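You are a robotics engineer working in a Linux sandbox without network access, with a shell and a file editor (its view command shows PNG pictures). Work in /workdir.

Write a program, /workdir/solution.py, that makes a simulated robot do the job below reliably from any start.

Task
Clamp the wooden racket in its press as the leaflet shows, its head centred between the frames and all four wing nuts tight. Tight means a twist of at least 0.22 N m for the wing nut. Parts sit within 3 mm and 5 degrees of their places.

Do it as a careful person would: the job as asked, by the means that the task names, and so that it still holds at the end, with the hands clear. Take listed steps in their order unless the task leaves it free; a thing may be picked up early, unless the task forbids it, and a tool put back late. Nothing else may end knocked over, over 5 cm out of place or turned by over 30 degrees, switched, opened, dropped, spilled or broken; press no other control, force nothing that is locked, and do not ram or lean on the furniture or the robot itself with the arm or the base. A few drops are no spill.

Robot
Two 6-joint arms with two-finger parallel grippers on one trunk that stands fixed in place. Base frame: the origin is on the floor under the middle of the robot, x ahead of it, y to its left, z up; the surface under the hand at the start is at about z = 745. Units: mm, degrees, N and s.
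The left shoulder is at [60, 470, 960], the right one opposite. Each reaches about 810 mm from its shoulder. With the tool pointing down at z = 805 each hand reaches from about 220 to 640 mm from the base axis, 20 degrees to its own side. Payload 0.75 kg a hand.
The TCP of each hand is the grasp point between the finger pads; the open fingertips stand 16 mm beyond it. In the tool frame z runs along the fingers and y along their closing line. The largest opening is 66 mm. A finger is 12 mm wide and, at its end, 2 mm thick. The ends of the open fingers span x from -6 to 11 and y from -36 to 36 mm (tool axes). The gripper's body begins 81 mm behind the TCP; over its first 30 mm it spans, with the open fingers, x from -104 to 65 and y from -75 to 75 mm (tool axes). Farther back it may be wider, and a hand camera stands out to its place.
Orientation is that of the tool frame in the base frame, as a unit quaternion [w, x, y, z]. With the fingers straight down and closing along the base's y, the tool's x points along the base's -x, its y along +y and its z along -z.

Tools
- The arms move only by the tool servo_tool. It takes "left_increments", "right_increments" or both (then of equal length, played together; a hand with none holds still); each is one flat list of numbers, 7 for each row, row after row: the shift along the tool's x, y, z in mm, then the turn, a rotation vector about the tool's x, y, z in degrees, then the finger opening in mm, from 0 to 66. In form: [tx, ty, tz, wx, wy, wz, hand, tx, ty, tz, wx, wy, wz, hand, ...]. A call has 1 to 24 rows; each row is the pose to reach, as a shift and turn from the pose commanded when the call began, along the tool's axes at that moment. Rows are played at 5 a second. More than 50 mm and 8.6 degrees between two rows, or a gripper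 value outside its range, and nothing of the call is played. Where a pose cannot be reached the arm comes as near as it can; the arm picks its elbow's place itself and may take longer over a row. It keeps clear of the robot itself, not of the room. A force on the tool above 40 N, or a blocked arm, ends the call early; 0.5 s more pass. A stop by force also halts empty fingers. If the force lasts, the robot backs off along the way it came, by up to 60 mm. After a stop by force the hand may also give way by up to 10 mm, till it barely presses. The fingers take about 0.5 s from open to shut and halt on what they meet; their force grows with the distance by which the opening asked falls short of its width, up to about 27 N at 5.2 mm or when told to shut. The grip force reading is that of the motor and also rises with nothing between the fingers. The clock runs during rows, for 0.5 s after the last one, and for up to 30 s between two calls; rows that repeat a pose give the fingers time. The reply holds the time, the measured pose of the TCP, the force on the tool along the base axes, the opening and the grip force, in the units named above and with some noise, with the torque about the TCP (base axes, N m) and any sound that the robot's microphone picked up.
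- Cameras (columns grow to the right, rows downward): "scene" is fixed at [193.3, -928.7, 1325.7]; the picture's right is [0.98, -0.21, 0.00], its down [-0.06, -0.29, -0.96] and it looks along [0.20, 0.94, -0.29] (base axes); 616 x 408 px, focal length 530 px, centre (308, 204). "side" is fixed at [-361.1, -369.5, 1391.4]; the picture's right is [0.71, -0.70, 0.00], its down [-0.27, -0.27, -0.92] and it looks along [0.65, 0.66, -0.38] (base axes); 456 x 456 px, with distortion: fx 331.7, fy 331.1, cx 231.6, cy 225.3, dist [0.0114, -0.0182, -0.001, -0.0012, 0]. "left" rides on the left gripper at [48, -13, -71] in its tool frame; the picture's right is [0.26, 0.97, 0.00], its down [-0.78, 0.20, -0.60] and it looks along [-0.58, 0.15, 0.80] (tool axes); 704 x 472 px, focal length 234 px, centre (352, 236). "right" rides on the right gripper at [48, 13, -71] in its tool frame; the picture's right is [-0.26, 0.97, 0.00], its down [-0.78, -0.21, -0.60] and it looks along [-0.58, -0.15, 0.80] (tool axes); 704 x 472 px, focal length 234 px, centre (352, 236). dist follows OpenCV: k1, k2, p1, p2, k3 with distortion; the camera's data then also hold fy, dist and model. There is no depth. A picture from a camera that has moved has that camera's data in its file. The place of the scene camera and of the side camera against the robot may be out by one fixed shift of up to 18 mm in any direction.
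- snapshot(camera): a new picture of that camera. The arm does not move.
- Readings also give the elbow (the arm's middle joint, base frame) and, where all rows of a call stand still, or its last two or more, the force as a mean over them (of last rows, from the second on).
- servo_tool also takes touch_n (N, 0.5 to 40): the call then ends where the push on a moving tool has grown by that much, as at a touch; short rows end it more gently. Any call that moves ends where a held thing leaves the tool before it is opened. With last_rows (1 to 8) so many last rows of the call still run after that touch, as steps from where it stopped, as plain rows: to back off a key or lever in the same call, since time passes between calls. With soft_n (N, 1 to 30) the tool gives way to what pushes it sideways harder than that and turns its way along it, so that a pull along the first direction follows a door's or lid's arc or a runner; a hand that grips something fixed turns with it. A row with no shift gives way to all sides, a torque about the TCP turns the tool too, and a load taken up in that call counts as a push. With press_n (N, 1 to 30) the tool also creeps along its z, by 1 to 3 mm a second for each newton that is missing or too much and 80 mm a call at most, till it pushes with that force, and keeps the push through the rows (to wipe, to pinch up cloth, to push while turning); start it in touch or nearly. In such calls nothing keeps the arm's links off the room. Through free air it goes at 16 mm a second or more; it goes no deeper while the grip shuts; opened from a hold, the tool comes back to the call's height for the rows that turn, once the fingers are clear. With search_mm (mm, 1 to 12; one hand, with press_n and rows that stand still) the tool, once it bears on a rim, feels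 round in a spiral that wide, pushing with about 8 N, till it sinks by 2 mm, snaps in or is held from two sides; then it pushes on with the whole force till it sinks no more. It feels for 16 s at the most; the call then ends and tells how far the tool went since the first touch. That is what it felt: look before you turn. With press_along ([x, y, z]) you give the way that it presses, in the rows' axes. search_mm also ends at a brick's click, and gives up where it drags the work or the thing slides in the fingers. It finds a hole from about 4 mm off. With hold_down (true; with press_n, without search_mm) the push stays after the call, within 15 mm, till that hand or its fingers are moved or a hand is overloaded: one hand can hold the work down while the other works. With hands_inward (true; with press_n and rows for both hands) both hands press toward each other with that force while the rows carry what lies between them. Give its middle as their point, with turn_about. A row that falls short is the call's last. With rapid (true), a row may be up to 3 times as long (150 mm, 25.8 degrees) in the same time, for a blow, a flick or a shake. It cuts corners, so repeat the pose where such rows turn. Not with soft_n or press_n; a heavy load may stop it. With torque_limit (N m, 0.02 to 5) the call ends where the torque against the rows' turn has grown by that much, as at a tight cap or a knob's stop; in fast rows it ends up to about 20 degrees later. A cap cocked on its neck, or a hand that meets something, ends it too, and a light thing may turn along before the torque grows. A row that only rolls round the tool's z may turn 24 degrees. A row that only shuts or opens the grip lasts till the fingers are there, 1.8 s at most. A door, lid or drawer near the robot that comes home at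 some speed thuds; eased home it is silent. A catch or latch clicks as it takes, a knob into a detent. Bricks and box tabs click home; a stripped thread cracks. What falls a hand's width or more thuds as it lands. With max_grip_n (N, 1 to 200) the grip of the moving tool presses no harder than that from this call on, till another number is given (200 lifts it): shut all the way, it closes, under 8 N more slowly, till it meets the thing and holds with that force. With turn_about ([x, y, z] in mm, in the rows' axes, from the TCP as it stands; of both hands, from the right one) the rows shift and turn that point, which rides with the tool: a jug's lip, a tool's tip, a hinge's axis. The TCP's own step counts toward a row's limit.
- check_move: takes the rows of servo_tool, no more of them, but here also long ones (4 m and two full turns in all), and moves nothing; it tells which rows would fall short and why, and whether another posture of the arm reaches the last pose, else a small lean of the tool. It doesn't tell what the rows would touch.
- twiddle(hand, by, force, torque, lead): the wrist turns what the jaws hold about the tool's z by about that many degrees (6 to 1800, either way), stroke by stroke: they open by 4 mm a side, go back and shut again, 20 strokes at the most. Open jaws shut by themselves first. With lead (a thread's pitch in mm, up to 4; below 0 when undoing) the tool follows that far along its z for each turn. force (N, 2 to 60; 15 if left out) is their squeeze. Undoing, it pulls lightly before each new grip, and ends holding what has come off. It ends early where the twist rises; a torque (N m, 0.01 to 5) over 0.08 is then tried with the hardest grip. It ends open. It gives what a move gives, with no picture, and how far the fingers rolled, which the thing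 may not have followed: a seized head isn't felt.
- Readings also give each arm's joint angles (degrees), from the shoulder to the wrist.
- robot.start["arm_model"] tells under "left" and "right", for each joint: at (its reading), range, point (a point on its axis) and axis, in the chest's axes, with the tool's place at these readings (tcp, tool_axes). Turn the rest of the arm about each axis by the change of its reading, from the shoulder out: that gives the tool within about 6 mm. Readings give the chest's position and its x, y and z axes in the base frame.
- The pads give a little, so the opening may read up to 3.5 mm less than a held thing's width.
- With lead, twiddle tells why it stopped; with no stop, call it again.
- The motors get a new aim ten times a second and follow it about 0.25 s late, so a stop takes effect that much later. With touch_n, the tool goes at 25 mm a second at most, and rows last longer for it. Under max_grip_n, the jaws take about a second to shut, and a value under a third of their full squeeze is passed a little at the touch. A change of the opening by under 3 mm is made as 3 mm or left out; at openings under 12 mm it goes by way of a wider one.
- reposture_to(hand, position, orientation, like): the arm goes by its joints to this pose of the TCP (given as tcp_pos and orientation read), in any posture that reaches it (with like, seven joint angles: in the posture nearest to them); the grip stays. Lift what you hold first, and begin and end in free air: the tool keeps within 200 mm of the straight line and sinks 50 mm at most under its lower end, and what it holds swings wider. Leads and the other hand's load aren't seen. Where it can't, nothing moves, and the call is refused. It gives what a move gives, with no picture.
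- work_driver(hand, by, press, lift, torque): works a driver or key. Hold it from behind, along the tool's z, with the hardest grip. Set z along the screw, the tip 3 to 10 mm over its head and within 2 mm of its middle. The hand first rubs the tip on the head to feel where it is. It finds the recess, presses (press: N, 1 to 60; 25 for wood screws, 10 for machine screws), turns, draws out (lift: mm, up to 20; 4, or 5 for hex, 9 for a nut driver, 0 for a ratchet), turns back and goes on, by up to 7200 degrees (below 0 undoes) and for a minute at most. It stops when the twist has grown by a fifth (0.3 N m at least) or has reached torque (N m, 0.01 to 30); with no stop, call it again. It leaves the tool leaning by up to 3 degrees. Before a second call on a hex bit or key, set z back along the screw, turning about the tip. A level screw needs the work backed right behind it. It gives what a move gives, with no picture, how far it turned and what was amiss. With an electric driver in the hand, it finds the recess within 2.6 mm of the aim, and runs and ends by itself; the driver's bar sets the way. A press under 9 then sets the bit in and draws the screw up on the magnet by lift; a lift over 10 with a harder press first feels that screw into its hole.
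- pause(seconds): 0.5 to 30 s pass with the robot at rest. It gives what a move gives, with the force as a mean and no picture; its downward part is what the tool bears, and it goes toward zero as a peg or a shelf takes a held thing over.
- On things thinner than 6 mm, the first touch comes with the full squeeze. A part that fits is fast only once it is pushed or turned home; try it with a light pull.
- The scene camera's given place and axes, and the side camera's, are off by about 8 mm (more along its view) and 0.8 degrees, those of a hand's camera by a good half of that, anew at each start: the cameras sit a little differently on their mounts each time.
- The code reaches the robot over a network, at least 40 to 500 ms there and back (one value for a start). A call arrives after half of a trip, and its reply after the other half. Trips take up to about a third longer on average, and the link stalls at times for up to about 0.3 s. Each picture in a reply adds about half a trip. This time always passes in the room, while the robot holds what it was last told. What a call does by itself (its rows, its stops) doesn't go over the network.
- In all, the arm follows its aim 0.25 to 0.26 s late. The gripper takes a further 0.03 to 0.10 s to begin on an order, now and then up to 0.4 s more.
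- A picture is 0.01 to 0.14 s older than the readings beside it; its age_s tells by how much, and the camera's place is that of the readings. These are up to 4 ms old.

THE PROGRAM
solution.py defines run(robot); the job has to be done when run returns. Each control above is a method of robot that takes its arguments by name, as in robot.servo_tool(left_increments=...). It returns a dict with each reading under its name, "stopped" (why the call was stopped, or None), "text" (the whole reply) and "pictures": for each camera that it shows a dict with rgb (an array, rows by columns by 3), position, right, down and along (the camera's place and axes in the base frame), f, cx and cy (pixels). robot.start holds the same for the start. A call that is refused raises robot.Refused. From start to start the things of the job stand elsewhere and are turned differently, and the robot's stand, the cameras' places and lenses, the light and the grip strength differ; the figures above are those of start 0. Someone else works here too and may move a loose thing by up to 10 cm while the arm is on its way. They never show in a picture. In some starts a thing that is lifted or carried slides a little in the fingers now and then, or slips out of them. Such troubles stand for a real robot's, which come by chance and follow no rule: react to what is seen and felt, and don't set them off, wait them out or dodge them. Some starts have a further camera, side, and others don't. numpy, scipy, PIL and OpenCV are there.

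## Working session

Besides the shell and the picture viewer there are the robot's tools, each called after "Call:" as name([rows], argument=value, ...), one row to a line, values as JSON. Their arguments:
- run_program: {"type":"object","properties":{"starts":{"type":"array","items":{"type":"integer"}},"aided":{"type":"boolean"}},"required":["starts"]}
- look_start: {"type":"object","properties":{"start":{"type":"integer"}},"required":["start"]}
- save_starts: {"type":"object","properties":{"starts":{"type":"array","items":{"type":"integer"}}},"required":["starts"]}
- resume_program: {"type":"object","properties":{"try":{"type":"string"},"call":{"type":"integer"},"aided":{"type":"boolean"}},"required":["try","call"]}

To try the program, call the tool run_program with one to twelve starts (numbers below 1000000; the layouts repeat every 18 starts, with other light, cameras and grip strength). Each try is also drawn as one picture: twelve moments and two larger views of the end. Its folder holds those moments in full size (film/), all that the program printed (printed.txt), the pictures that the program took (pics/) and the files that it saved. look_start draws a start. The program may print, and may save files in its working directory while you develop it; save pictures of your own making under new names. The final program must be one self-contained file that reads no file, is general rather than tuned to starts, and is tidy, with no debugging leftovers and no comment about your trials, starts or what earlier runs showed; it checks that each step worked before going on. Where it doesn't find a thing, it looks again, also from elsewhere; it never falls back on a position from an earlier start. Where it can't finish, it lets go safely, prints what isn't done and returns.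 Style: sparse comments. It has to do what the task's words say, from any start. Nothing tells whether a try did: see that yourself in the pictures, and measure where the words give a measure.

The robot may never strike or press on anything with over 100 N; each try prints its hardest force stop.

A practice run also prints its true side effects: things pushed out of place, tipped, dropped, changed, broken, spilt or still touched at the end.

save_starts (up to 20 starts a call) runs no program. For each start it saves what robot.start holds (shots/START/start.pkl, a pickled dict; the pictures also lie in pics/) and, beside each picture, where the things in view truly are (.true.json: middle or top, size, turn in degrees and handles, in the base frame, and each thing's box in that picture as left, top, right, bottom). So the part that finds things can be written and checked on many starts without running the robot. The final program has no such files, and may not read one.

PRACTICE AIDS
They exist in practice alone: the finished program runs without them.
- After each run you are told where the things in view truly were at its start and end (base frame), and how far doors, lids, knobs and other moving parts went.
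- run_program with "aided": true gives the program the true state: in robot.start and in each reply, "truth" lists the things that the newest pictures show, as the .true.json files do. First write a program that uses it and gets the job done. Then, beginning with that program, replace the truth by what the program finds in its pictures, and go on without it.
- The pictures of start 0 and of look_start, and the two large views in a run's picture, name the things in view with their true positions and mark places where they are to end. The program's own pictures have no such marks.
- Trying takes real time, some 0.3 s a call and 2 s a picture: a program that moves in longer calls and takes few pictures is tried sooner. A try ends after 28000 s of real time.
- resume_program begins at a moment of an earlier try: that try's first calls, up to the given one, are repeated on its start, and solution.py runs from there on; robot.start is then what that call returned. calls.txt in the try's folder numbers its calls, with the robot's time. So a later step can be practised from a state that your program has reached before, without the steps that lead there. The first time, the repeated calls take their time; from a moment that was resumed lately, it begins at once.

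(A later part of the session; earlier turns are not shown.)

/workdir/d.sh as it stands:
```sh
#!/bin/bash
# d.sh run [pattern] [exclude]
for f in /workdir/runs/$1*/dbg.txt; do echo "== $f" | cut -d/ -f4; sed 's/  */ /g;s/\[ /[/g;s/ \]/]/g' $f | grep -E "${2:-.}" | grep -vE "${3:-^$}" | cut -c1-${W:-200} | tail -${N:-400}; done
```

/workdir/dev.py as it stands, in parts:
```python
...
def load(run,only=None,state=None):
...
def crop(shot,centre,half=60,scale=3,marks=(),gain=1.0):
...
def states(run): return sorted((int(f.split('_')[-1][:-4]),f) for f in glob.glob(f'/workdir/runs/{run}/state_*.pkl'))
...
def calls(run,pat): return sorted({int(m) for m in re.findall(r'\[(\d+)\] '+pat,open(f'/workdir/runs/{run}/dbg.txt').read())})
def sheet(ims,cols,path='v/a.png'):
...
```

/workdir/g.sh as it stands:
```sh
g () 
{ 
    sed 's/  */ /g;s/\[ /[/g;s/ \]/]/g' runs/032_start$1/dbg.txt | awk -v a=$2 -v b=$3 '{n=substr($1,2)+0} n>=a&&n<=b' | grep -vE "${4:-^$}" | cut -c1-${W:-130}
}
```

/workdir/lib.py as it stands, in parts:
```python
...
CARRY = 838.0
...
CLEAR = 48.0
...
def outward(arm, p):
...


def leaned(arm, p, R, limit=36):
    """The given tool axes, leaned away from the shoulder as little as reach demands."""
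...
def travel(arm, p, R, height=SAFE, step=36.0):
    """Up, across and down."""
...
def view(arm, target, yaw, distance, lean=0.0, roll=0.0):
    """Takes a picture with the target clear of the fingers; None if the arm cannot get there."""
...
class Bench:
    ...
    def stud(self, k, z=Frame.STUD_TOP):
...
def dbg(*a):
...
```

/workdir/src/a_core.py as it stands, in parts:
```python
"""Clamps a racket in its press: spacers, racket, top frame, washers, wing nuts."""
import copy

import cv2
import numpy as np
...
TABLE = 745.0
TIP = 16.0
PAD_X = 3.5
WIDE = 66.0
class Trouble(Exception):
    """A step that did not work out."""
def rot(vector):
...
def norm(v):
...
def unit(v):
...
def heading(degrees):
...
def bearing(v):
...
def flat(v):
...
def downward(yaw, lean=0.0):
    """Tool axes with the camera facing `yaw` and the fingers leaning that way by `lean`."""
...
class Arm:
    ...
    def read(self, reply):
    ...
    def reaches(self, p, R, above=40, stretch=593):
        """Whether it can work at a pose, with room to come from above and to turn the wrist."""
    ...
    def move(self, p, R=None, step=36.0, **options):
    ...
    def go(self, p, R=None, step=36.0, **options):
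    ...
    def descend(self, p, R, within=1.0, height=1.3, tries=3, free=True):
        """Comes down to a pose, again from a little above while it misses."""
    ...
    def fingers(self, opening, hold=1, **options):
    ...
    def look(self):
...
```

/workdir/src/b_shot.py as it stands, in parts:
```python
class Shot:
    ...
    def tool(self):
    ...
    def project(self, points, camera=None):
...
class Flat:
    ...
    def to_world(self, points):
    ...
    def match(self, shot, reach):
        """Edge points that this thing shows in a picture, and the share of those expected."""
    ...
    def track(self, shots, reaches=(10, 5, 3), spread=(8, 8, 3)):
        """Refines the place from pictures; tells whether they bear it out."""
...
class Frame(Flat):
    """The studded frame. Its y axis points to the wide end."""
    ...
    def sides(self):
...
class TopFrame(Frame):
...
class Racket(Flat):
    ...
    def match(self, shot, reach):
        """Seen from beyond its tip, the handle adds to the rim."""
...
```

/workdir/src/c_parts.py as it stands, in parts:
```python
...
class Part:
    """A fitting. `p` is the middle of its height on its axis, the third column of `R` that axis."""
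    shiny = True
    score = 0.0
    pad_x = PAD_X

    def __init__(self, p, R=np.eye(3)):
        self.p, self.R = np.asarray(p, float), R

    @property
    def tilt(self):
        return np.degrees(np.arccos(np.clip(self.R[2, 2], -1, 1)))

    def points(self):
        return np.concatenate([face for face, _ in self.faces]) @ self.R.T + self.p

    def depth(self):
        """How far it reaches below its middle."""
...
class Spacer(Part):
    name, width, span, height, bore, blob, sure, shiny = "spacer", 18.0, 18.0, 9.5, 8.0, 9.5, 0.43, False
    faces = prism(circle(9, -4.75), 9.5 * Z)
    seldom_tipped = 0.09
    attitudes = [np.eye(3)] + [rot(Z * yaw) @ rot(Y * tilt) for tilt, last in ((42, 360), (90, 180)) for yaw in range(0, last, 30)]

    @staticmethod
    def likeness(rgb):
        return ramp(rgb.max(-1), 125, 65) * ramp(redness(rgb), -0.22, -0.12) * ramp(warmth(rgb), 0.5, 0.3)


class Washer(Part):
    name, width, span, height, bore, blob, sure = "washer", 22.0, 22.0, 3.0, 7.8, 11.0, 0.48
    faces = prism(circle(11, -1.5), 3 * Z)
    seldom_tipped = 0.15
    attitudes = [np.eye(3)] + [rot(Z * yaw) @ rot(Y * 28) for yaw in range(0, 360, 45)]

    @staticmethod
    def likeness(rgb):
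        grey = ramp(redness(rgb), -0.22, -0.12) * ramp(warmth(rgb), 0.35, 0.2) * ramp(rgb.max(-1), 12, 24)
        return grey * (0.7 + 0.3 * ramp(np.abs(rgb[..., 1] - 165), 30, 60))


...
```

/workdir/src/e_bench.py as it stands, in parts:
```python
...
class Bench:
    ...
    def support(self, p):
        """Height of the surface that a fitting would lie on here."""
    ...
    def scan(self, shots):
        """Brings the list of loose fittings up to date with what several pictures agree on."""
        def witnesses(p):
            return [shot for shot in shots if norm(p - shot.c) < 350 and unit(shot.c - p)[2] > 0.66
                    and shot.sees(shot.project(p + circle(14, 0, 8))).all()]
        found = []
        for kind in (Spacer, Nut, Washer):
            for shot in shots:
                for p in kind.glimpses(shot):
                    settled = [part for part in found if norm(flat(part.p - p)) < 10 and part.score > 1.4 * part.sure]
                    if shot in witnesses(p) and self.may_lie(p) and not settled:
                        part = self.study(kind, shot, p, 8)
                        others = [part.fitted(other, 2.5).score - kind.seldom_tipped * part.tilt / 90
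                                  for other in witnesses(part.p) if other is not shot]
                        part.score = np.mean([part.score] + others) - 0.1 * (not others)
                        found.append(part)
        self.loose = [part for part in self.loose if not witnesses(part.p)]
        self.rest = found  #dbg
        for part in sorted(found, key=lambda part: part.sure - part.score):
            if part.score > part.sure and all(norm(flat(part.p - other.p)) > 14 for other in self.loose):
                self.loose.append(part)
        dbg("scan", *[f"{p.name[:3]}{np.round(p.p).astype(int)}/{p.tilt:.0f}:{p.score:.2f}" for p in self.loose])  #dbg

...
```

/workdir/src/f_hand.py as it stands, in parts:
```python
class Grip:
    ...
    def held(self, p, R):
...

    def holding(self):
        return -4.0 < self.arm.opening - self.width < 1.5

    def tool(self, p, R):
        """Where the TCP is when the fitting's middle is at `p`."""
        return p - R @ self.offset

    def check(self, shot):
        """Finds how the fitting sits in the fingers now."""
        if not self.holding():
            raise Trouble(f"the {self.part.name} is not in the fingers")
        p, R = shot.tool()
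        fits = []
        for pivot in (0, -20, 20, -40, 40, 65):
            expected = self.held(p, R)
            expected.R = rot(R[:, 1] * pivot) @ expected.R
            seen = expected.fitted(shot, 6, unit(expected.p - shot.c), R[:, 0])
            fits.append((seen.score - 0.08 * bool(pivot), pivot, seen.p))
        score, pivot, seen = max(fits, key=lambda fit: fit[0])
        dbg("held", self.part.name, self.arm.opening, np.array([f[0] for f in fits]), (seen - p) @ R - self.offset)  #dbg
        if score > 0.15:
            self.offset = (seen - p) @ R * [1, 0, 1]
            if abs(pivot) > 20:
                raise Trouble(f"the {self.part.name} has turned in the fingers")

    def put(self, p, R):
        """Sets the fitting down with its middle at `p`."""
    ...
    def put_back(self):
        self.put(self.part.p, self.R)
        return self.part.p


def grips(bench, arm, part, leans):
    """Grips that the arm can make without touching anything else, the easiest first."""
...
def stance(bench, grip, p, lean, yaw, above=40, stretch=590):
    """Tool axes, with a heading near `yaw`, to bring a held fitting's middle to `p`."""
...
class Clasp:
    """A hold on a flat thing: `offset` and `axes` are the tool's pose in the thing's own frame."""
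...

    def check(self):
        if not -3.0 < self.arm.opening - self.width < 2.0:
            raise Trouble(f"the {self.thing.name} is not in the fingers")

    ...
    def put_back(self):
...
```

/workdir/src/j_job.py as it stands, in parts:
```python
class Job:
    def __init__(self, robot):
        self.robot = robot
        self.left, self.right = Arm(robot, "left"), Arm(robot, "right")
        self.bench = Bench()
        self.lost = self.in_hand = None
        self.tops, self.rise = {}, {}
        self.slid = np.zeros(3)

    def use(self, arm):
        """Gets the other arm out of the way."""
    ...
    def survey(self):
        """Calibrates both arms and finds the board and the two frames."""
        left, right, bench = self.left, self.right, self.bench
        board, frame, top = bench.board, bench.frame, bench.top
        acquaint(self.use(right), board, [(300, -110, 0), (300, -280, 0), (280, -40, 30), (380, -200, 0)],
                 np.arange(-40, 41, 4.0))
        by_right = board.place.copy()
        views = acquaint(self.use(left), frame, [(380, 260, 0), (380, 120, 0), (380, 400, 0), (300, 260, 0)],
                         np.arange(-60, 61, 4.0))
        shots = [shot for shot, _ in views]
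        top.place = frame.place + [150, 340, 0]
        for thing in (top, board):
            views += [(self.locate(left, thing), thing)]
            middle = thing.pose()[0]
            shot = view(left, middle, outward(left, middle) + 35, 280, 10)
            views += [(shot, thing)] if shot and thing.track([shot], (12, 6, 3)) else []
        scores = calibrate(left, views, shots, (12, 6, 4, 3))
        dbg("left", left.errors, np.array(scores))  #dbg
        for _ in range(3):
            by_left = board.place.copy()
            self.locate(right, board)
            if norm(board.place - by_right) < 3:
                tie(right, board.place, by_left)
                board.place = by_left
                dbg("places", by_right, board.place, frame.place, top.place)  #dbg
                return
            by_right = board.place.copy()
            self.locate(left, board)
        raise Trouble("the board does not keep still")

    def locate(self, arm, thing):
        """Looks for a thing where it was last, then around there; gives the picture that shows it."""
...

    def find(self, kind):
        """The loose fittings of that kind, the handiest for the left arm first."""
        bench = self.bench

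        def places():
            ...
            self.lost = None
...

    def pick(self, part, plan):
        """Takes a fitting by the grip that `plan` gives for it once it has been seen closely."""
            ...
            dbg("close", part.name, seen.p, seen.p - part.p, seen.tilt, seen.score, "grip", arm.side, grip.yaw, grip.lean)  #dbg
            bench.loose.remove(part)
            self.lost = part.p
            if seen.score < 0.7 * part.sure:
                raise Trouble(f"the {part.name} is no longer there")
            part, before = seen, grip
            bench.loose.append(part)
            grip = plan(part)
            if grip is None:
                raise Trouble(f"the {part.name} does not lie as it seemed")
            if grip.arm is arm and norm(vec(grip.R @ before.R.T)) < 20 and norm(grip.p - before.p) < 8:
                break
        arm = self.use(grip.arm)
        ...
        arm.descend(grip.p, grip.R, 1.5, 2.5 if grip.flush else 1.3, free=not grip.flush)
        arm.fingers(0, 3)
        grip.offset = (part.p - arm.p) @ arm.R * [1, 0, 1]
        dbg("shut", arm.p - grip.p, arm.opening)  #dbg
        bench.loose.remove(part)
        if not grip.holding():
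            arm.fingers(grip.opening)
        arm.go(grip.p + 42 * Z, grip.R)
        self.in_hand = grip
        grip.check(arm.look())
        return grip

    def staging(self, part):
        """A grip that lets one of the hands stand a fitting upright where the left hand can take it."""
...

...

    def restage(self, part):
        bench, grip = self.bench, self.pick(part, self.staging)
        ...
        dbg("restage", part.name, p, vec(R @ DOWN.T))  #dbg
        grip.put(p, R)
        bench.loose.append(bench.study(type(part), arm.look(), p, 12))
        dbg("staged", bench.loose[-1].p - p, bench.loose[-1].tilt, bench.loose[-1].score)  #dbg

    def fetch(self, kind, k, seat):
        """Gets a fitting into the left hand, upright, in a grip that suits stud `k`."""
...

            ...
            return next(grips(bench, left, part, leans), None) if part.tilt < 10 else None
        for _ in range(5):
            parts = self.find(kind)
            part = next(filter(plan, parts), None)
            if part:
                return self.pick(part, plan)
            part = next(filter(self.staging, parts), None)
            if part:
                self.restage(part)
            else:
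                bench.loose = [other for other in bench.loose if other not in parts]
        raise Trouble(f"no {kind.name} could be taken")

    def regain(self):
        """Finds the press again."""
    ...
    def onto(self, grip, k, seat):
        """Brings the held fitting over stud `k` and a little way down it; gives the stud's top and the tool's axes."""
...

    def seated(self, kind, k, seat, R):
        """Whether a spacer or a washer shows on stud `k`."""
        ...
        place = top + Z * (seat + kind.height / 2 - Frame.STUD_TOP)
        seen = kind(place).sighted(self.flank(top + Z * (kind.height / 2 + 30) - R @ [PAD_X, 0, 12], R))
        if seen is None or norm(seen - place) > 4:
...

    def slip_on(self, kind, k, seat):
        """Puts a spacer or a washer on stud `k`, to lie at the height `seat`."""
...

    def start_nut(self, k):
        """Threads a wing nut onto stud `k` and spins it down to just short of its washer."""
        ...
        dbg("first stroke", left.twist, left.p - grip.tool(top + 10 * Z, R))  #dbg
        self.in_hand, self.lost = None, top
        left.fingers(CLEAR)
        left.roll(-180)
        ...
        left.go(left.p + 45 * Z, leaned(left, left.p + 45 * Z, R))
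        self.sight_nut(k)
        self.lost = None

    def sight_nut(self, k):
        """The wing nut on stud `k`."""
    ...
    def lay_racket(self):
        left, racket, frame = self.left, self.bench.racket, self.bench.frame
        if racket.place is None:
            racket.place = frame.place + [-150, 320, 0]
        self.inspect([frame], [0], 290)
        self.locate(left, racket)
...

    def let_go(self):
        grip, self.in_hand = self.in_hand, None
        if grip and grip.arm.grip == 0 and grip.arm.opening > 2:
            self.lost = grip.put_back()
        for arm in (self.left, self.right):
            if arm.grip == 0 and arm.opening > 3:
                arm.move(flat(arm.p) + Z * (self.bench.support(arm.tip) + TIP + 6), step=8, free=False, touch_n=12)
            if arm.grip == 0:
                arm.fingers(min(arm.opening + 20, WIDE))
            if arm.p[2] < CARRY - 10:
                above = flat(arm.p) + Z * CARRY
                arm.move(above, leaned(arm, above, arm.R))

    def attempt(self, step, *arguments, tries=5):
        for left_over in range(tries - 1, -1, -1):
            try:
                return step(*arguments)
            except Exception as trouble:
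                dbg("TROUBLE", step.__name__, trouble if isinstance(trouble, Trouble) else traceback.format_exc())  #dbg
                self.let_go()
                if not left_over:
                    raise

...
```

```bash
cd /workdir && . ./g.sh; W=250 g 17 500 660 | grep -E 'scan|close|restage|staged' | head -24; echo; W=160 g 16 640 700 'track|candid|Stud|stud \['| head -40
```

```text
[513] close washer [388.35 -225.15 763.5] [0.56 0. 0.] 0.00 0.79 grip right 90.00 0
[521] restage washer [386.69 -56.88 764.3] [0. 0. 68.32]
[529] staged [0.46 -0.55 -0.8] 0.00 0.74
[534] close washer [386.66 -57.44 763.5] [-0.49 -0. 0.] 0.00 0.75 grip left 270.00 15
[573] close washer [435.44 -121.78 760.49] [3.91 -5.81 0.] 28.00 0.23 grip right 135.00 0
[577] scan win[437 -132 761]/90:0.65 win[436 -76 761]/90:0.61 win[446 -169 764]/0:0.57 win[446 -225 764]/0:0.54
[579] scan win[446 -225 764]/0:0.54 win[436 -75 761]/90:0.69 win[445 -169 764]/0:0.48 win[436 -132 761]/90:0.40
[583] scan win[437 -132 761]/90:0.68 win[446 -225 764]/0:0.66 win[445 -169 764]/0:0.59 win[436 -76 761]/90:0.52
[585] scan win[446 -225 764]/0:0.66 win[436 -75 761]/90:0.67 win[445 -169 764]/0:0.50 win[436 -132 761]/90:0.43
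[587] scan win[446 -225 764]/0:0.66 win[445 -169 764]/0:0.50 win[436 -132 761]/90:0.71 win[437 -75 761]/90:0.52
[589] scan win[445 -169 764]/0:0.50 win[446 -225 764]/0:0.69 win[446 -79 764]/0:0.38 was[432 -116 760]/28:0.50
[592] close washer [435.6 -121.62 760.49] [4.09 -5.65 0.] 28.00 0.23 grip right 135.00 0
[596] scan win[437 -132 761]/90:0.65 win[436 -75 761]/90:0.62 win[446 -169 764]/0:0.57 win[446 -225 764]/0:0.53
[598] scan win[446 -225 764]/0:0.53 win[437 -75 761]/90:0.68 win[446 -168 764]/0:0.47 win[437 -131 761]/90:0.41
[602] scan win[437 -132 761]/90:0.68 win[446 -225 764]/0:0.66 win[446 -169 764]/0:0.61 win[436 -76 761]/90:0.54
[604] scan win[446 -225 764]/0:0.66 win[436 -75 761]/90:0.67 win[446 -169 764]/0:0.50 win[436 -132 761]/90:0.43
[606] scan win[446 -225 764]/0:0.66 win[446 -169 764]/0:0.50 win[436 -132 761]/90:0.71 win[437 -75 761]/90:0.50
[608] scan win[446 -169 764]/0:0.50 win[446 -225 764]/0:0.68 win[446 -78 764]/0:0.35 win[436 -131 761]/90:0.30 was[431 -116 760]/28:0.52
[611] close washer [435.47 -121.77 760.49] [4.15 -6.17 0.] 28.00 0.26 grip right 135.00 0
[615] scan win[437 -132 761]/90:0.63 win[436 -76 761]/90:0.62 win[445 -169 764]/0:0.57 win[446 -225 764]/0:0.53
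[617] scan win[446 -225 764]/0:0.53 win[436 -75 761]/90:0.67 win[446 -169 764]/0:0.49 win[436 -132 761]/90:0.41
[621] scan win[437 -132 761]/90:0.68 win[446 -225 764]/0:0.64 win[446 -169 764]/0:0.60 win[436 -76 761]/90:0.53
[623] scan win[446 -225 764]/0:0.64 win[437 -75 761]/90:0.66 win[446 -169 764]/0:0.50 win[436 -132 761]/90:0.43
[625] scan win[446 -225 764]/0:0.64 win[446 -169 764]/0:0.50 win[436 -132 761]/90:0.71 win[437 -75 761]/90:0.48

[643] shut [0.67 -0.79 1.07] 20.90
[645] held washer 20.90 [0.67 0.41 0.24 0.32 0.22 0.34] [-0.8 0.38 -0.53]
[650] held washer 20.50 [0.41 0.19 0.2 0.13 0.16 0.2] [0.29 0.21 0.13]
[650] sighted [0.34 -0.17 -2.59] 1.74
[660] onto washer 1 0 [-0.12 -0.08 3.67] [0.98 -0.34 -4.69]
[668] washer [1.6 -3.13 0.] 0.28
[675] washer [-1.37 -3.35 0.] 0.22
[675] TROUBLE slip_on a washer is not on its stud
[678] close washer [380.37 -181.13 763.5] [0.52 0.92 0.] 0.00 0.77 grip right 90.00 0
[682] shut [-0.43 -0.48 0.48] 20.90
[684] held washer 20.90 [0.72 0.51 0.3 0.52 0.23 0.21] [-0.54 0.16 -0.28]
[684] restage washer [385.76 -70.29 764.3] [0. 0. 67.22]
[692] staged [-0.46 0.03 -0.8] 0.00 0.74
[697] close washer [384.46 -70.86 763.5] [-0.84 -0.6 0.] 0.00 0.83 grip left 270.00 18
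```

```bash
cd /workdir && python3 - <<'E'
import re,glob,numpy as np
D={}
for f in sorted(glob.glob('runs/032*/dbg.txt')):
    for l in open(f):
        m=re.match(r'\[(\d+)\] onto (spacer|washer|wing nut) (\d) (\S+) \[(.*?)\] \[(.*?)\]',l)
        if m:
            a=np.array(m[5].split(),float); b=np.array(m[6].split(),float)
            D.setdefault(m[2],[]).append((b[2],f.split('/')[1][9:],m[1],m[4],np.hypot(*b[:2])))
for k,v in D.items():
    print(k,len(v),' '.join('%.1f'%x[0] for x in sorted(v)))
    print('  ',[(x[1],x[2],x[3],round(x[0],1)) for x in v if x[0]>-5.3])
E
python3 - <<'E'
import sys,os; sys.path.insert(0,'/workdir'); os.chdir('/workdir')
from dev import *
job,shots=load('032_start16/',only=range(646,676))
ims=[]
for n,s in shots.items():
    ims.append(crop(s,s.project(job.bench.stud(1,38)),45,2.5)); print(n,end=' ')
sheet(ims,5)
E
```

```text
spacer 59 -9.2 -8.4 -8.2 -8.1 -8.0 -8.0 -7.9 -7.7 -7.4 -7.2 -7.2 -7.2 -7.2 -7.2 -6.9 -6.8 -6.8 -6.8 -6.8 -6.6 -6.6 -6.5 -6.5 -6.5 -6.4 -6.4 -6.4 -6.3 -6.3 -6.2 -6.2 -6.1 -6.1 -6.1 -6.0 -6.0 -6.0 -6.0 -5.8 -5.8 -5.8 -5.5 -5.5 -5.4 -4.9 -4.7 -4.6 -2.6 -1.9 -1.1 -0.8 -0.3 -0.1 0.0 0.2 0.6 0.7 0.8 0.9
   [('1', '323', '0', np.float64(0.6)), ('10', '196', '0', np.float64(-0.3)), ('10', '205', '0', np.float64(0.6)), ('10', '357', '0', np.float64(0.9)), ('16', '249', '0', np.float64(0.2)), ('16', '260', '0', np.float64(-1.1)), ('16', '426', '0', np.float64(-4.6)), ('17', '113', '0', np.float64(-1.9)), ('17', '190', '0', np.float64(-0.1)), ('17', '199', '0', np.float64(-0.8)), ('3', '278', '0', np.float64(0.8)), ('3', '392', '0', np.float64(-2.6)), ('9', '70', '0', np.float64(-4.9)), ('9', '176', '0', np.float64(0.0)), ('9', '216', '0', np.float64(-4.7))]
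washer 26 -8.4 -8.2 -7.4 -7.2 -7.1 -6.9 -6.8 -6.8 -6.7 -6.7 -6.6 -6.5 -6.5 -6.5 -6.4 -6.0 -5.9 -5.7 -5.6 -5.2 -4.7 -4.5 -3.5 -2.1 -1.9 -1.3
   [('12', '505', '0', np.float64(-3.6)), ('12', '516', '0', np.float64(-4.5)), ('16', '660', '0', np.float64(-4.7)), ('17', '502', '0', np.float64(-5.2)), ('17', '549', '0', np.float64(-2.1)), ('2', '448', '0', np.float64(-1.3)), ('2', '457', '0', np.float64(-1.9))]
wing nut 14 -7.0 -6.8 -6.5 -6.4 -6.2 -6.1 -6.1 -6.1 -5.6 -4.2 -2.7 -2.0 -1.8 -1.3
   [('10', '844', '0', np.float64(-1.8)), ('10', '861', '0', np.float64(-1.3)), ('10', '867', '-1.40', np.float64(-2.7)), ('2', '707', '0', np.float64(-4.2)), ('2', '793', '0', np.float64(-2.0))]
648 650 660 662 666 668 671 673 675 
```

View /workdir/v/a.png

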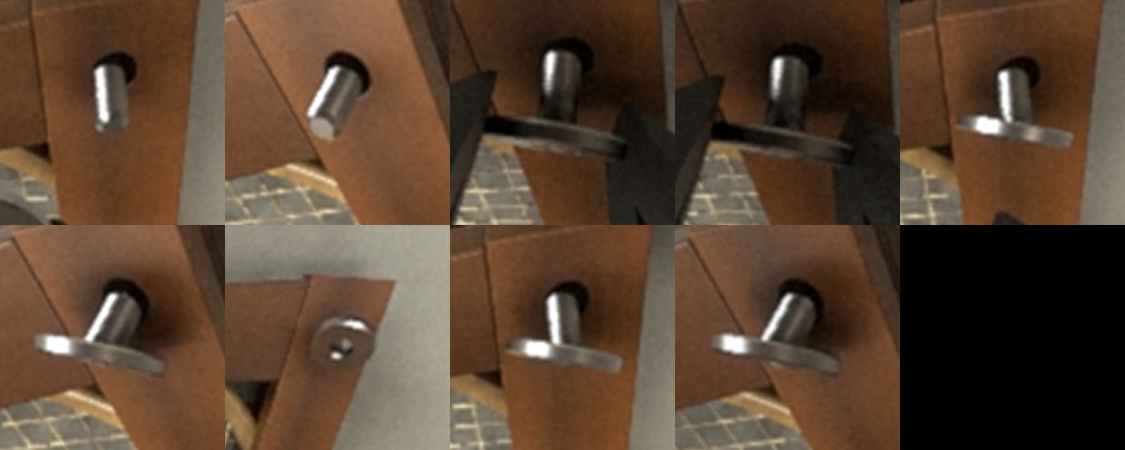

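```bash
cd /workdir && . ./g.sh; W=230 g 7 227 260 | tail -8; tail -5 runs/032_start7/printed.txt | cut -c1-300; grep -h "TEXT" runs/032*/dbg.txt | grep -v "torque against" | cut -d' ' -f2- | sed 's/[0-9.]\+/N/g' | cut -c1-170 | sort | uniq -c | sort -rn | head -12; python3 - <<'E'
import re,glob,numpy as np
for f in sorted(glob.glob('/workdir/runs/032*/dbg.txt')):
    o=[]
    for l in open(f):
        m=re.match(r'\[(\d+)\] held (spacer|washer|wing nut) (\S+) \[(.*?)\] \[(.*?)\]',l)
        if m:
            d=np.array(m[5].split(),float)
            if np.hypot(d[0],d[2])>2.0: o.append('%s:%s%.1f,%.1f(%.2f)'%(m[1],m[2][:2],d[0],d[2],max(map(float,m[4].split()))))
    print(f.split('/')[3][4:],*o)
E
W=110 ./d.sh 032 'top down|\] top \(' | tr '\n' ' ' | cut -c1-1500
```

```text
[227] candidate Frame [516. 308. 0.26] 0.46
[227] track Frame [513.99 309.97 0.24] [-2.01 1.97 -0.02] 0.89 [0.12 0.1 0.07]
[227] TROUBLE slip_on a stud does not show
[229] TEXT servo_tool stopped in row 4 (left hand): the held thing left the tool; the commanded pose is now the measured one
[229] CHECKPOINT fail clock 476.20 cpu 16.80
Gave up, as the left arm was stopped: stopped in row 4 (left hand): the held thing left the tool; the commanded pose is now the measured one. Not done: the spacers, the racket, the top frame, the washers, the wing nuts, tightening, sliding the press back, the last check.
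     57 TEXT servo_tool stops so far: N, the hardest at N N
      5 TEXT servo_tool stopped in row N (left hand): the torque grew by the amount asked; the commanded pose is now the measured one
      3 TEXT servo_tool stopped in row N (left hand): the force on the tool passed its limit at N N (the readings are from after the stop); the commanded pose is now the measured
      1 TEXT servo_tool stopped in row N (left hand): the held thing left the tool; the commanded pose is now the measured one
start0
start1 651:wa2.6,1.4(0.38)
start10
start12
start13
start16
start17
start2 145:sp-2.1,-1.1(0.84)
start3 125:sp-4.2,-2.2(0.46) 218:sp5.1,2.6(0.58)
start5
start7
start9
032_start0 032_start1 [588] top (0 0 0) 9.23 [0.08 -0.07 0.41] [590] top down 0.57 [-0.1 -0.1 0.43] 032_start10 [523] top (0 0 0) 8.25 [-0.02 -0.08 -0.39] [525] top down 0.64 [0.01 -0.1 -0.57] 032_start12 [352] top (0 0 0) 10.66 [0.06 -0.09 0.07] [354] top down 0.23 [-0.18 -0.19 0.03] 032_start13 032_start16 [501] top (0 0 0) 8.54 [-0.01 0.33 1.02] [503] top down 1.81 [-0.06 0.01 1.07] 032_start17 [375] top (0 0 0) 8.50 [0.09 -0.16 1.32] [377] top down 0.64 [-0.09 -0.02 1.47] 032_start2 [380] top (0 0 0) 9.02 [-0.15 -0.13 -0.9] [382] top down 0.89 [-0.12 -0.24 -0.99] 032_start3 032_start5 [294] top (0 0 0) 9.10 [0.06 0.12 -2.74] [296] top down 1.24 [0.05 0.2 -2.59] [339] top (0 0 0) -0.05 [-0.08 -0.33 -2.62] [343] top (0 0 0) 0.12 [-0.19 -0.34 -2.62] [351] top (2.20 0.00 0) -0.04 [-0.09 -0.35 -2.98] [355] top (1.10 1.91 0) 0.07 [0.03 -0.11 -2.4] [359] top (-1.10 1.91 0) 0.35 [-0.17 -0.47 -2.7] [365] top (-2.20 0.00 0) 0.21 [0.16 -0.32 -2.95] [369] top (-1.10 -1.91 0) 0.24 [-0.17 -0.56 -2.82] [377] top (1.10 -1.91 0) 0.30 [-0.2 -0.33 -2.64] [385] top (0 0 1) 0.34 [-0.17 -0.41 -1.46] [391] top (0 0 -1) 0.35 [-0.08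 -0.39 -3.89] 032_start7 032_start9 
```

```bash
cd /workdir && python3 - <<'E'
from dev import *
r='032_start12'
c=calls(r,'clasp'); print(c, calls(r,'top over'))
job,shots=load(r+'/',only=list(range(c[0],c[0]+6))+list(range(335,356)))
print(list(shots))
ks=[n for n in shots if n<c[0]+6]+[n for n in shots if n>=335][-4:]
print(ks)
sheet([Image.fromarray(shots[n].raw).resize((528,354)) for n in ks[-4:]+ks[:2]],2)
E
```

```text
[273, 298, 324, 342, 366, 385] [351]
[276, 336, 338, 343, 347, 353]
[276, 338, 343, 347, 353]
```

View /workdir/v/a.png

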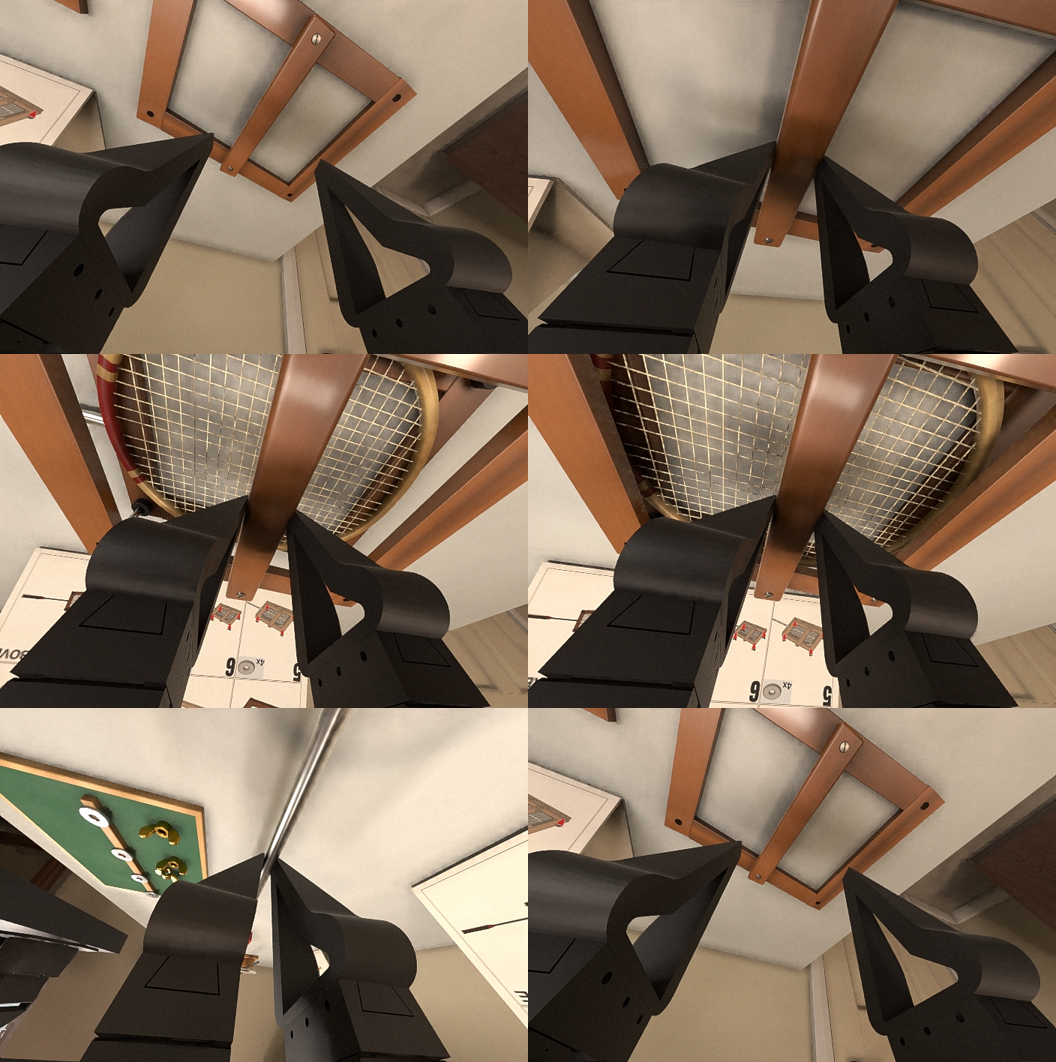

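```bash
cd /workdir && . ./g.sh; g 3 110 230 | grep -E 'held|shut|onto' | cut -c1-110; python3 - <<'E'
from dev import *
ims=[]
for r,lo,hi in (('032_start3',110,232),('032_start7',150,230)):
    c=[n for n in calls(r,'held') if lo<=n<=hi]
    job,shots=load(r+'/',only=c); print(c)
    for n in c[:10]:
        s=shots[n]; p,R=s.tool(); ims.append(crop(s,s.project(p+R@[3.5,0,12]),50,1.6,gain=1.6))
    while len(ims)%10: ims.append(Image.new('RGB',(160,160)))
sheet(ims,10)
E
```

```text
[123] shut [2.28 3.57 9.66] 17.30
[125] held spacer 17.10 [0.46 0.32 0.29 0.38 0.3 0.21] [-4.23 -0.58 -2.19]
[146] shut [0.25 -0.83 0.45] 16.90
[148] held spacer 16.90 [0.44 0.43 0.35 0.43 0.31 0.17] [0.69 -0.04 0.36]
[153] held spacer 16.90 [0.75 0.74 0.69 0.7 0.44 0.28] [-0.3 0.02 -0.16]
[160] held spacer 16.90 [0.78 0.75 0.7 0.72 0.42 0.29] [0.04 -0.01 0.02]
[167] held spacer 16.90 [0.77 0.74 0.7 0.71 0.42 0.28] [0.01 -0.01 0.01]
[174] held spacer 16.90 [0.77 0.76 0.7 0.73 0.41 0.28] [0.01 -0.01 0.]
[193] shut [-2.17 2.7 0.8] 16.70
[195] held spacer 16.70 [0.84 0.67 0.69 0.67 0.36 0.28] [-0.31 -0.19 -0.22]
[216] shut [0.04 -0.76 0.15] 16.70
[218] held spacer 16.70 [0.58 0.44 0.48 0.48 0.38 0.34] [5.1 0.3 2.61]
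[223] held spacer 16.70 [0.58 0.49 0.47 0.48 0.41 0.32] [-0.16 0.33 -0.11]
[229] onto spacer 1 0 [0.57 0.05 2.78] [0.39 -0.19 -6.28]
[125, 148, 153, 160, 167, 174, 195, 218, 223]
[164, 169, 198, 203, 210, 217, 224]
```

View /workdir/v/a.png

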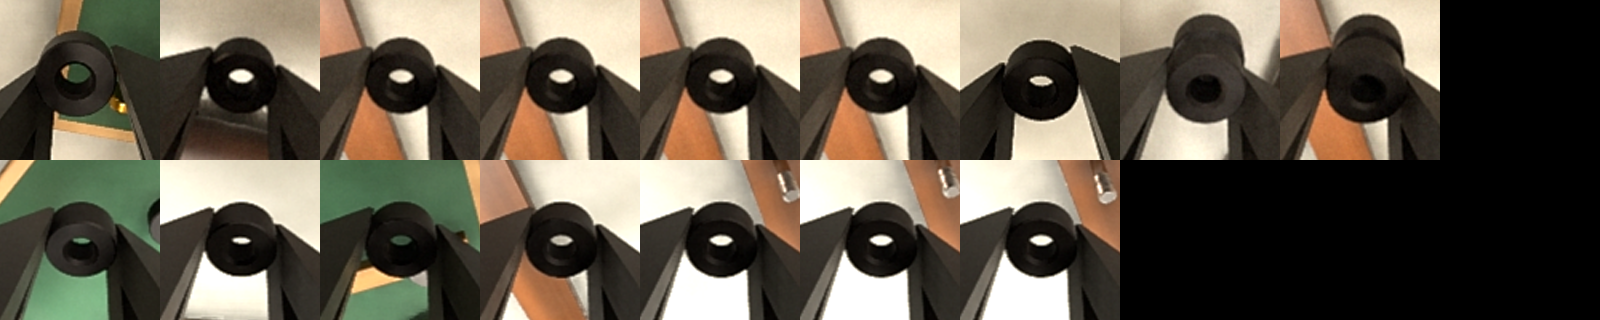

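```bash
cd /workdir && cp -r src src_032 && python3 - <<'E'
def sub(path,old,new,count=1):
    s=open(path).read()
    assert old in s,(path,old[:60])
    open(path,'w').write(s.replace(old,new,count))
def between(path,a,b,new):
    s=open(path).read(); i=s.index(a); j=s.index(b,i)
    open(path,'w').write(s[:i]+new+s[j:])
P,E,F,J,B='src/c_parts.py','src/e_bench.py','src/f_hand.py','src/j_job.py','src/b_shot.py'
sub(P,'8.0, 9.5, 0.43, False','8.0, 9.5, 0.47, False')
sub(P,'7.8, 11.0, 0.48','7.8, 11.0, 0.44')
sub(P,'''    pad_x = PAD_X

''','''    pad_x = PAD_X
    pivots = (0, -20, 20, -40, 40, 65)

''')
sub(P,'''    seldom_tipped = 0.09
''','''    seldom_tipped, pivots = 0.09, (0,)
''')
sub(E,'all(norm(flat(part.p - other.p)) > 14 for other in self.loose):','''all(norm(flat(part.p - other.p)) > max(14, 0.3 * (part.span + other.span))
                                              for other in self.loose):''')
sub(F,'for pivot in (0, -20, 20, -40, 40, 65):','for pivot in self.part.pivots:')
sub(F,'''        self.put(self.part.p, self.R)
        return self.part.p
''','''        self.put(self.part.p, self.R)
''')
sub(F,'''    def check(self):
        if not -3.0 < self.arm.opening - self.width < 2.0:
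''','''    def holding(self):
        return -3.0 < self.arm.opening - self.width < 2.0

    def check(self):
        if not self.holding():
''')

sub(J,'''        self.lost = self.in_hand = None
''','''        self.in_hand = None
        self.lost, self.stocked = [], None
''')
sub(J,'''        top.place = frame.place + [150, 340, 0]
''','''        top.place, bench.racket.place = frame.place + [150, 340, 0], frame.place + [-150, 320, 0]
''')
sub(J,'''        dbg("left", left.errors, np.array(scores))  #dbg
''','''        dbg("left", left.errors, np.array(scores))  #dbg
        self.locate(left, bench.racket)
''')
sub(J,'"""Calibrates both arms and finds the board and the two frames."""','"""Calibrates both arms and finds the board, the two frames and the racket."""')
sub(J,'''        if racket.place is None:
            racket.place = frame.place + [-150, 320, 0]
''','')
between(J,'    def find(self, kind):','    def pick(','''    def take_stock(self, p, turns=(0, 70, -70)):
        """Notes the fittings around a place, as seen from several sides."""
        arm = self.use(self.left if p[1] > 70 else self.right)
        arm.grip, p = WIDE, flat(p) + TABLE * Z
        shots = [view(arm, p, outward(arm, p) + turn, 250) for turn in turns]
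        self.bench.scan([shot for shot in shots if shot])

    def find(self, kind):
        """The loose fittings of that kind, the handiest for the left arm first."""
        bench = self.bench

        def listed():
            return [part for part in bench.loose if isinstance(part, kind)]
        if self.stocked is not kind or not listed():
            self.locate(self.right, bench.board)
            middle = bench.board.to_world(40 * X)
            for p in [middle] + [p for p in self.lost if norm(flat(p - middle)) > 90]:
                self.take_stock(p)
            self.lost, self.stocked = [], kind
        around = ([bench.board.to_world([x, y, 0]) for x in (160, -60) for y in (110, -90)]
                  + [bench.frame.to_world([x, y, 0]) for y in (-150, 20, 190, 350) for x in (-130, 70)])
        while not listed():
            if not around:
                raise Trouble(f"no further {kind.name} was found")
            self.take_stock(around.pop(0), (55, -55))
        return sorted(listed(), key=lambda part: norm(part.p - self.left.shoulder) + 100 * (part.tilt > 10) - 100 * part.score)

''')
sub(J,'''            bench.loose.remove(part)
            self.lost = part.p
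            if seen.score < 0.7 * part.sure:
                raise''','''            bench.loose.remove(part)
            if seen.score < 0.7 * part.sure:
                self.lost.append(part.p)
                raise''')
sub(J,'''        arm.fingers(0, 3)
        grip.offset = (part.p - arm.p) @ arm.R * [1, 0, 1]
        dbg("shut", arm.p - grip.p, arm.opening)  #dbg
        bench.loose.remove(part)
        if not grip.holding():
            arm.fingers(grip.opening)
        arm.go(grip.p + 42 * Z, grip.R)
        self.in_hand = grip
''','''        bench.loose.remove(part)
        self.in_hand = grip
        if arm.p[2] > grip.p[2] + 4.5:
            raise Trouble(f"something is in the way of the {part.name}")
        arm.fingers(0, 3)
        grip.offset = (part.p - arm.p) @ arm.R * [1, 0, 1]
        dbg("shut", arm.p - grip.p, arm.opening)  #dbg
        if not grip.holding():
            arm.fingers(grip.opening)
        arm.go(grip.p + 42 * Z, grip.R)
''')
between(J,'    def staging(self, part):','    def restage(','''    def ways(self, part, leans):
        for arm in (self.right, self.left) if part.p[1] < 60 else (self.left, self.right):
            yield from grips(self.bench, arm, part, leans)

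    def standing(self, part):
        """A grip that lets one of the hands stand a fitting upright where the left hand can take it."""
        spots = self.bench.spots(part, self.left, self.right)
        for grip in self.ways(part, range(0, 37, 6) if part.tilt < 10 else (-32, -25, -16, -8, 0, 8, 18, 30, 42)):
            axis = part.R[:, 2] * (1 if isinstance(part, Nut) else np.sign(part.R[2, 2] + 1e-6))
            upright = grip.lean + np.degrees(np.arctan2(axis @ heading(grip.yaw), axis[2]))
            lean = np.clip(upright, -32, 47)
            for spot in spots if abs(upright - lean) < 19 else ():
                p = spot + Z * (grip.held(spot, downward(0, lean)).depth() + 0.8)
                R = stance(self.bench, grip, p, lean, outward(grip.arm, p))
                if R is not None:
                    grip.setting = p, R
                    return grip
        return None

    def turning(self, part):
        """A grip that lets a hand lay a lying fitting down elsewhere, turned so that it can then be stood upright."""
        spots = self.bench.spots(part, self.left, self.right)
        for grip in self.ways(part, (0, 10, -10, 20, -20, 30, 40)) if part.tilt > 60 else ():
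            for spot in spots[::2]:
                p = spot + Z * (part.depth() + 0.8)
                for turn in (0, 110, -110, 60, -60):
                    R = stance(self.bench, grip, p, grip.lean, outward(grip.arm, p) + turn)
                    if R is not None and all(self.standing(type(part)(p - 0.8 * Z, rot(Z * slack) @ R @ grip.axes))
                                             for slack in (-10, 10)):
                        grip.setting = p, R
                        return grip
        return None

    def staging(self, part):
        return self.standing(part) or self.turning(part)

''')
sub(J,'''        grip.put(p, R)
        bench.loose.append''','''        grip.put(p, R)
        self.in_hand = None
        bench.loose.append''')
sub(J,'''        for _ in range(5):
            parts = self.find(kind)
            part = next(filter(plan, parts), None)
            if part:
                return self.pick(part, plan)
            part = next(filter(self.staging, parts), None)
            if part:
                self.restage(part)
            else:
                bench.loose = [other for other in bench.loose if other not in parts]
''','''        for _ in range(5):
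            parts = self.find(kind)
            part = next(filter(plan, parts), None)
            if part:
                return self.pick(part, plan)
            part = next(filter(self.staging, parts), None)
            if not part:
                break
            self.restage(part)
''')
between(J,'    def slip_on(','    def start_nut(','''    def comb(self, k, level, R):
        """Strokes down stud `k` with nearly shut fingers, to free a fitting that hangs askew."""
        left, top = self.left, self.tops[k]
        left.grip = 12
        for turn in (90, -90, 0):
            for lean in range(0, 25, 6):
                R_turned = leaned(left, top, downward(bearing(-R[:, 0]) + turn), lean)
                p = top - R_turned @ [PAD_X, 0, TIP]
                if left.reaches(p, R_turned):
                    travel(left, p + 22 * Z, R_turned, CARRY)
                    left.descend(p + 11 * Z, R_turned, 1.0, 2.0)
                    left.go(p + Z * (level + 2 - Frame.STUD_TOP), R_turned, 3, free=False)
                    left.go(p + 30 * Z, R_turned)
                    break
        left.grip = CLEAR

    def slip_on(self, kind, k, seat):
        """Puts a spacer or a washer on stud `k`, to lie at the height `seat`."""
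        left = self.left
        grip = self.fetch(kind, k, seat)
        top, R = self.onto(grip, k, seat)
        self.tops[k] = top
        p = grip.tool(top - grip.travel * Z, R)
        left.go(flat(left.p) + Z * p[2], R, 5, free=False)
        grip.check(left.look())
        self.in_hand = None
        left.fingers(grip.width + 14)
        left.go(grip.tool(top + Z * (kind.height / 2 + 30), R), R, hold=0)
        for round_ in range(3):
            if self.seated(kind, k, seat, R, round_):
                return
            self.regain()
            if norm(self.bench.stud(k) - top) > 4:
                self.tops[k] = self.bench.stud(k)
            if round_ == 0:
                self.comb(k, seat + kind.height, R)
        self.lost.append(top)
        raise Trouble(f"a {kind.name} is not on its stud")

''')
sub(J,'def seated(self, kind, k, seat, R):','def seated(self, kind, k, seat, R, round_):')
sub(J,'- R @ [PAD_X, 0, 12], R))','- R @ [PAD_X, 0, 12], R, round_))')
sub(J,'''        self.in_hand, self.lost = None, top
''','''        self.in_hand = None
        self.lost.append(top)
''')
sub(J,'''        self.sight_nut(k)
        self.lost = None
''','''        self.sight_nut(k)
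        self.lost.pop()
''')
between(J,'    def let_go(self):','    def attempt(','''    def let_go(self):
        """Puts back what is held, opens the hands and raises them."""
        grip, self.in_hand, self.stocked = self.in_hand, None, None
        if grip:
            with suppress(Trouble):
                if grip.arm.grip == 0 and grip.holding():
                    grip.put_back()
            if isinstance(grip, Grip):
                self.lost += [grip.arm.p] + [grip.part.p] * int(norm(flat(grip.arm.p - grip.part.p)) > 90)
        for arm in (self.left, self.right):
            with suppress(Trouble):
                if arm.grip == 0 and arm.opening > 3:
                    arm.move(flat(arm.p) + Z * (self.bench.support(arm.tip) + TIP + 6), step=8, free=False, touch_n=12)
            with suppress(Trouble):
                if arm.grip == 0:
                    arm.fingers(min(arm.opening + 20, WIDE))
                if arm.p[2] < CARRY - 10:
                    above = flat(arm.p) + Z * CARRY
                    arm.move(above, leaned(arm, above, arm.R))

''')
sub('src/a_core.py','import copy\n','import copy\nfrom contextlib import suppress\n')
E
python3 build.py; cat > t_top.py <<'E'
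from dev import *
lib.VERBOSE=False
for st in (1,2,5,10,12,16,17):
    r=f'032_start{st}'
    c=calls(r,'clasp top')[0]; e=calls(r,r'top \(')[0]
    job,shots=load(r+'/',only=range(c,e+2),state=[f for k,f in states(r) if k<c][-1])
    L=[l for l in open(f'runs/{r}/dbg.txt') if l.startswith(f'[{c}] clasp')][0]
    out=[str(st)]
    for n,s in list(shots.items())[:2]:
        p,R=s.tool(); top=TopFrame()
        lean=np.degrees(np.arcsin(R[:,2]@unit(flat(-R[:,0])))); lean=round(lean/3)*3
        cl=Clasp(job.left,top,np.array([0,0,21.0]),downward(0,lean),25.0,7-lean/15)
        Rt=R@cl.axes.T; pt=p-Rt@cl.offset; base=np.r_[pt[:2],bearing(Rt[:,0])]; top.z=pt[2]
        for d in ([0,0,0],[7,0,0],[-7,0,0]):
            top.place=base+d; log=[]; lib.dbg=lambda *a:log.append(a)
            ok=top.track([s],(30,16,8,4),(8,2,2))
            out.append('%s%s %.2f'%('' if ok else 'X',np.round((top.place-base),1).tolist(),log[-1][4]) if log else 'none')
        out.append('|')
    print(*out)
E
python3 t_top.py
```

```text
1 X[0.0, 0.0, 0.0] 0.39 [-2.1, 2.5, -0.4] 0.69 X[-7.0, 0.0, 0.0] 0.40 | [-4.0, 1.5, 1.3] 0.51 [-3.9, 1.4, 1.4] 0.50 [-4.4, 1.7, 0.6] 0.59 |
2 X[0.0, 0.0, 0.0] 0.46 X[7.0, 0.0, 0.0] 0.43 X[-7.0, 0.0, 0.0] 0.45 | [-2.7, 0.9, 3.3] 0.50 [-4.3, 2.2, 0.1] 0.63 [-2.7, 0.8, 3.4] 0.53 |
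5 [-1.2, 0.4, 0.9] 0.52 [1.7, 0.4, 0.9] 0.61 [-1.2, 0.4, 0.9] 0.51 | [0.3, 0.6, 0.2] 0.58 [6.7, 0.4, 0.3] 0.52 [-2.0, 0.9, 0.4] 0.57 |
10 [0.6, 0.3, 0.1] 0.80 [0.7, 0.3, 0.1] 0.79 [0.6, 0.3, 0.1] 0.80 | [1.0, 0.5, -0.0] 0.84 [1.0, 0.5, -0.0] 0.82 [0.9, 0.5, -0.0] 0.84 |
12 X[0.0, 0.0, 0.0] 0.48 X[7.0, 0.0, 0.0] 0.49 X[-7.0, 0.0, 0.0] 0.48 | X[0.0, 0.0, 0.0] 0.47 X[7.0, 0.0, 0.0] 0.31 X[-7.0, 0.0, 0.0] 0.47 |
16 X[0.0, 0.0, 0.0] 0.46 X[7.0, 0.0, 0.0] 0.43 X[-7.0, 0.0, 0.0] 0.44 | X[0.0, 0.0, 0.0] 0.44 X[7.0, 0.0, 0.0] 0.28 X[-7.0, 0.0, 0.0] 0.47 |
17 X[0.0, 0.0, 0.0] 0.47 X[7.0, 0.0, 0.0] 0.47 X[-7.0, 0.0, 0.0] 0.48 | [-2.1, 1.3, 1.9] 0.51 [-1.8, 1.2, 2.4] 0.54 X[-7.0, 0.0, 0.0] 0.48 |
```

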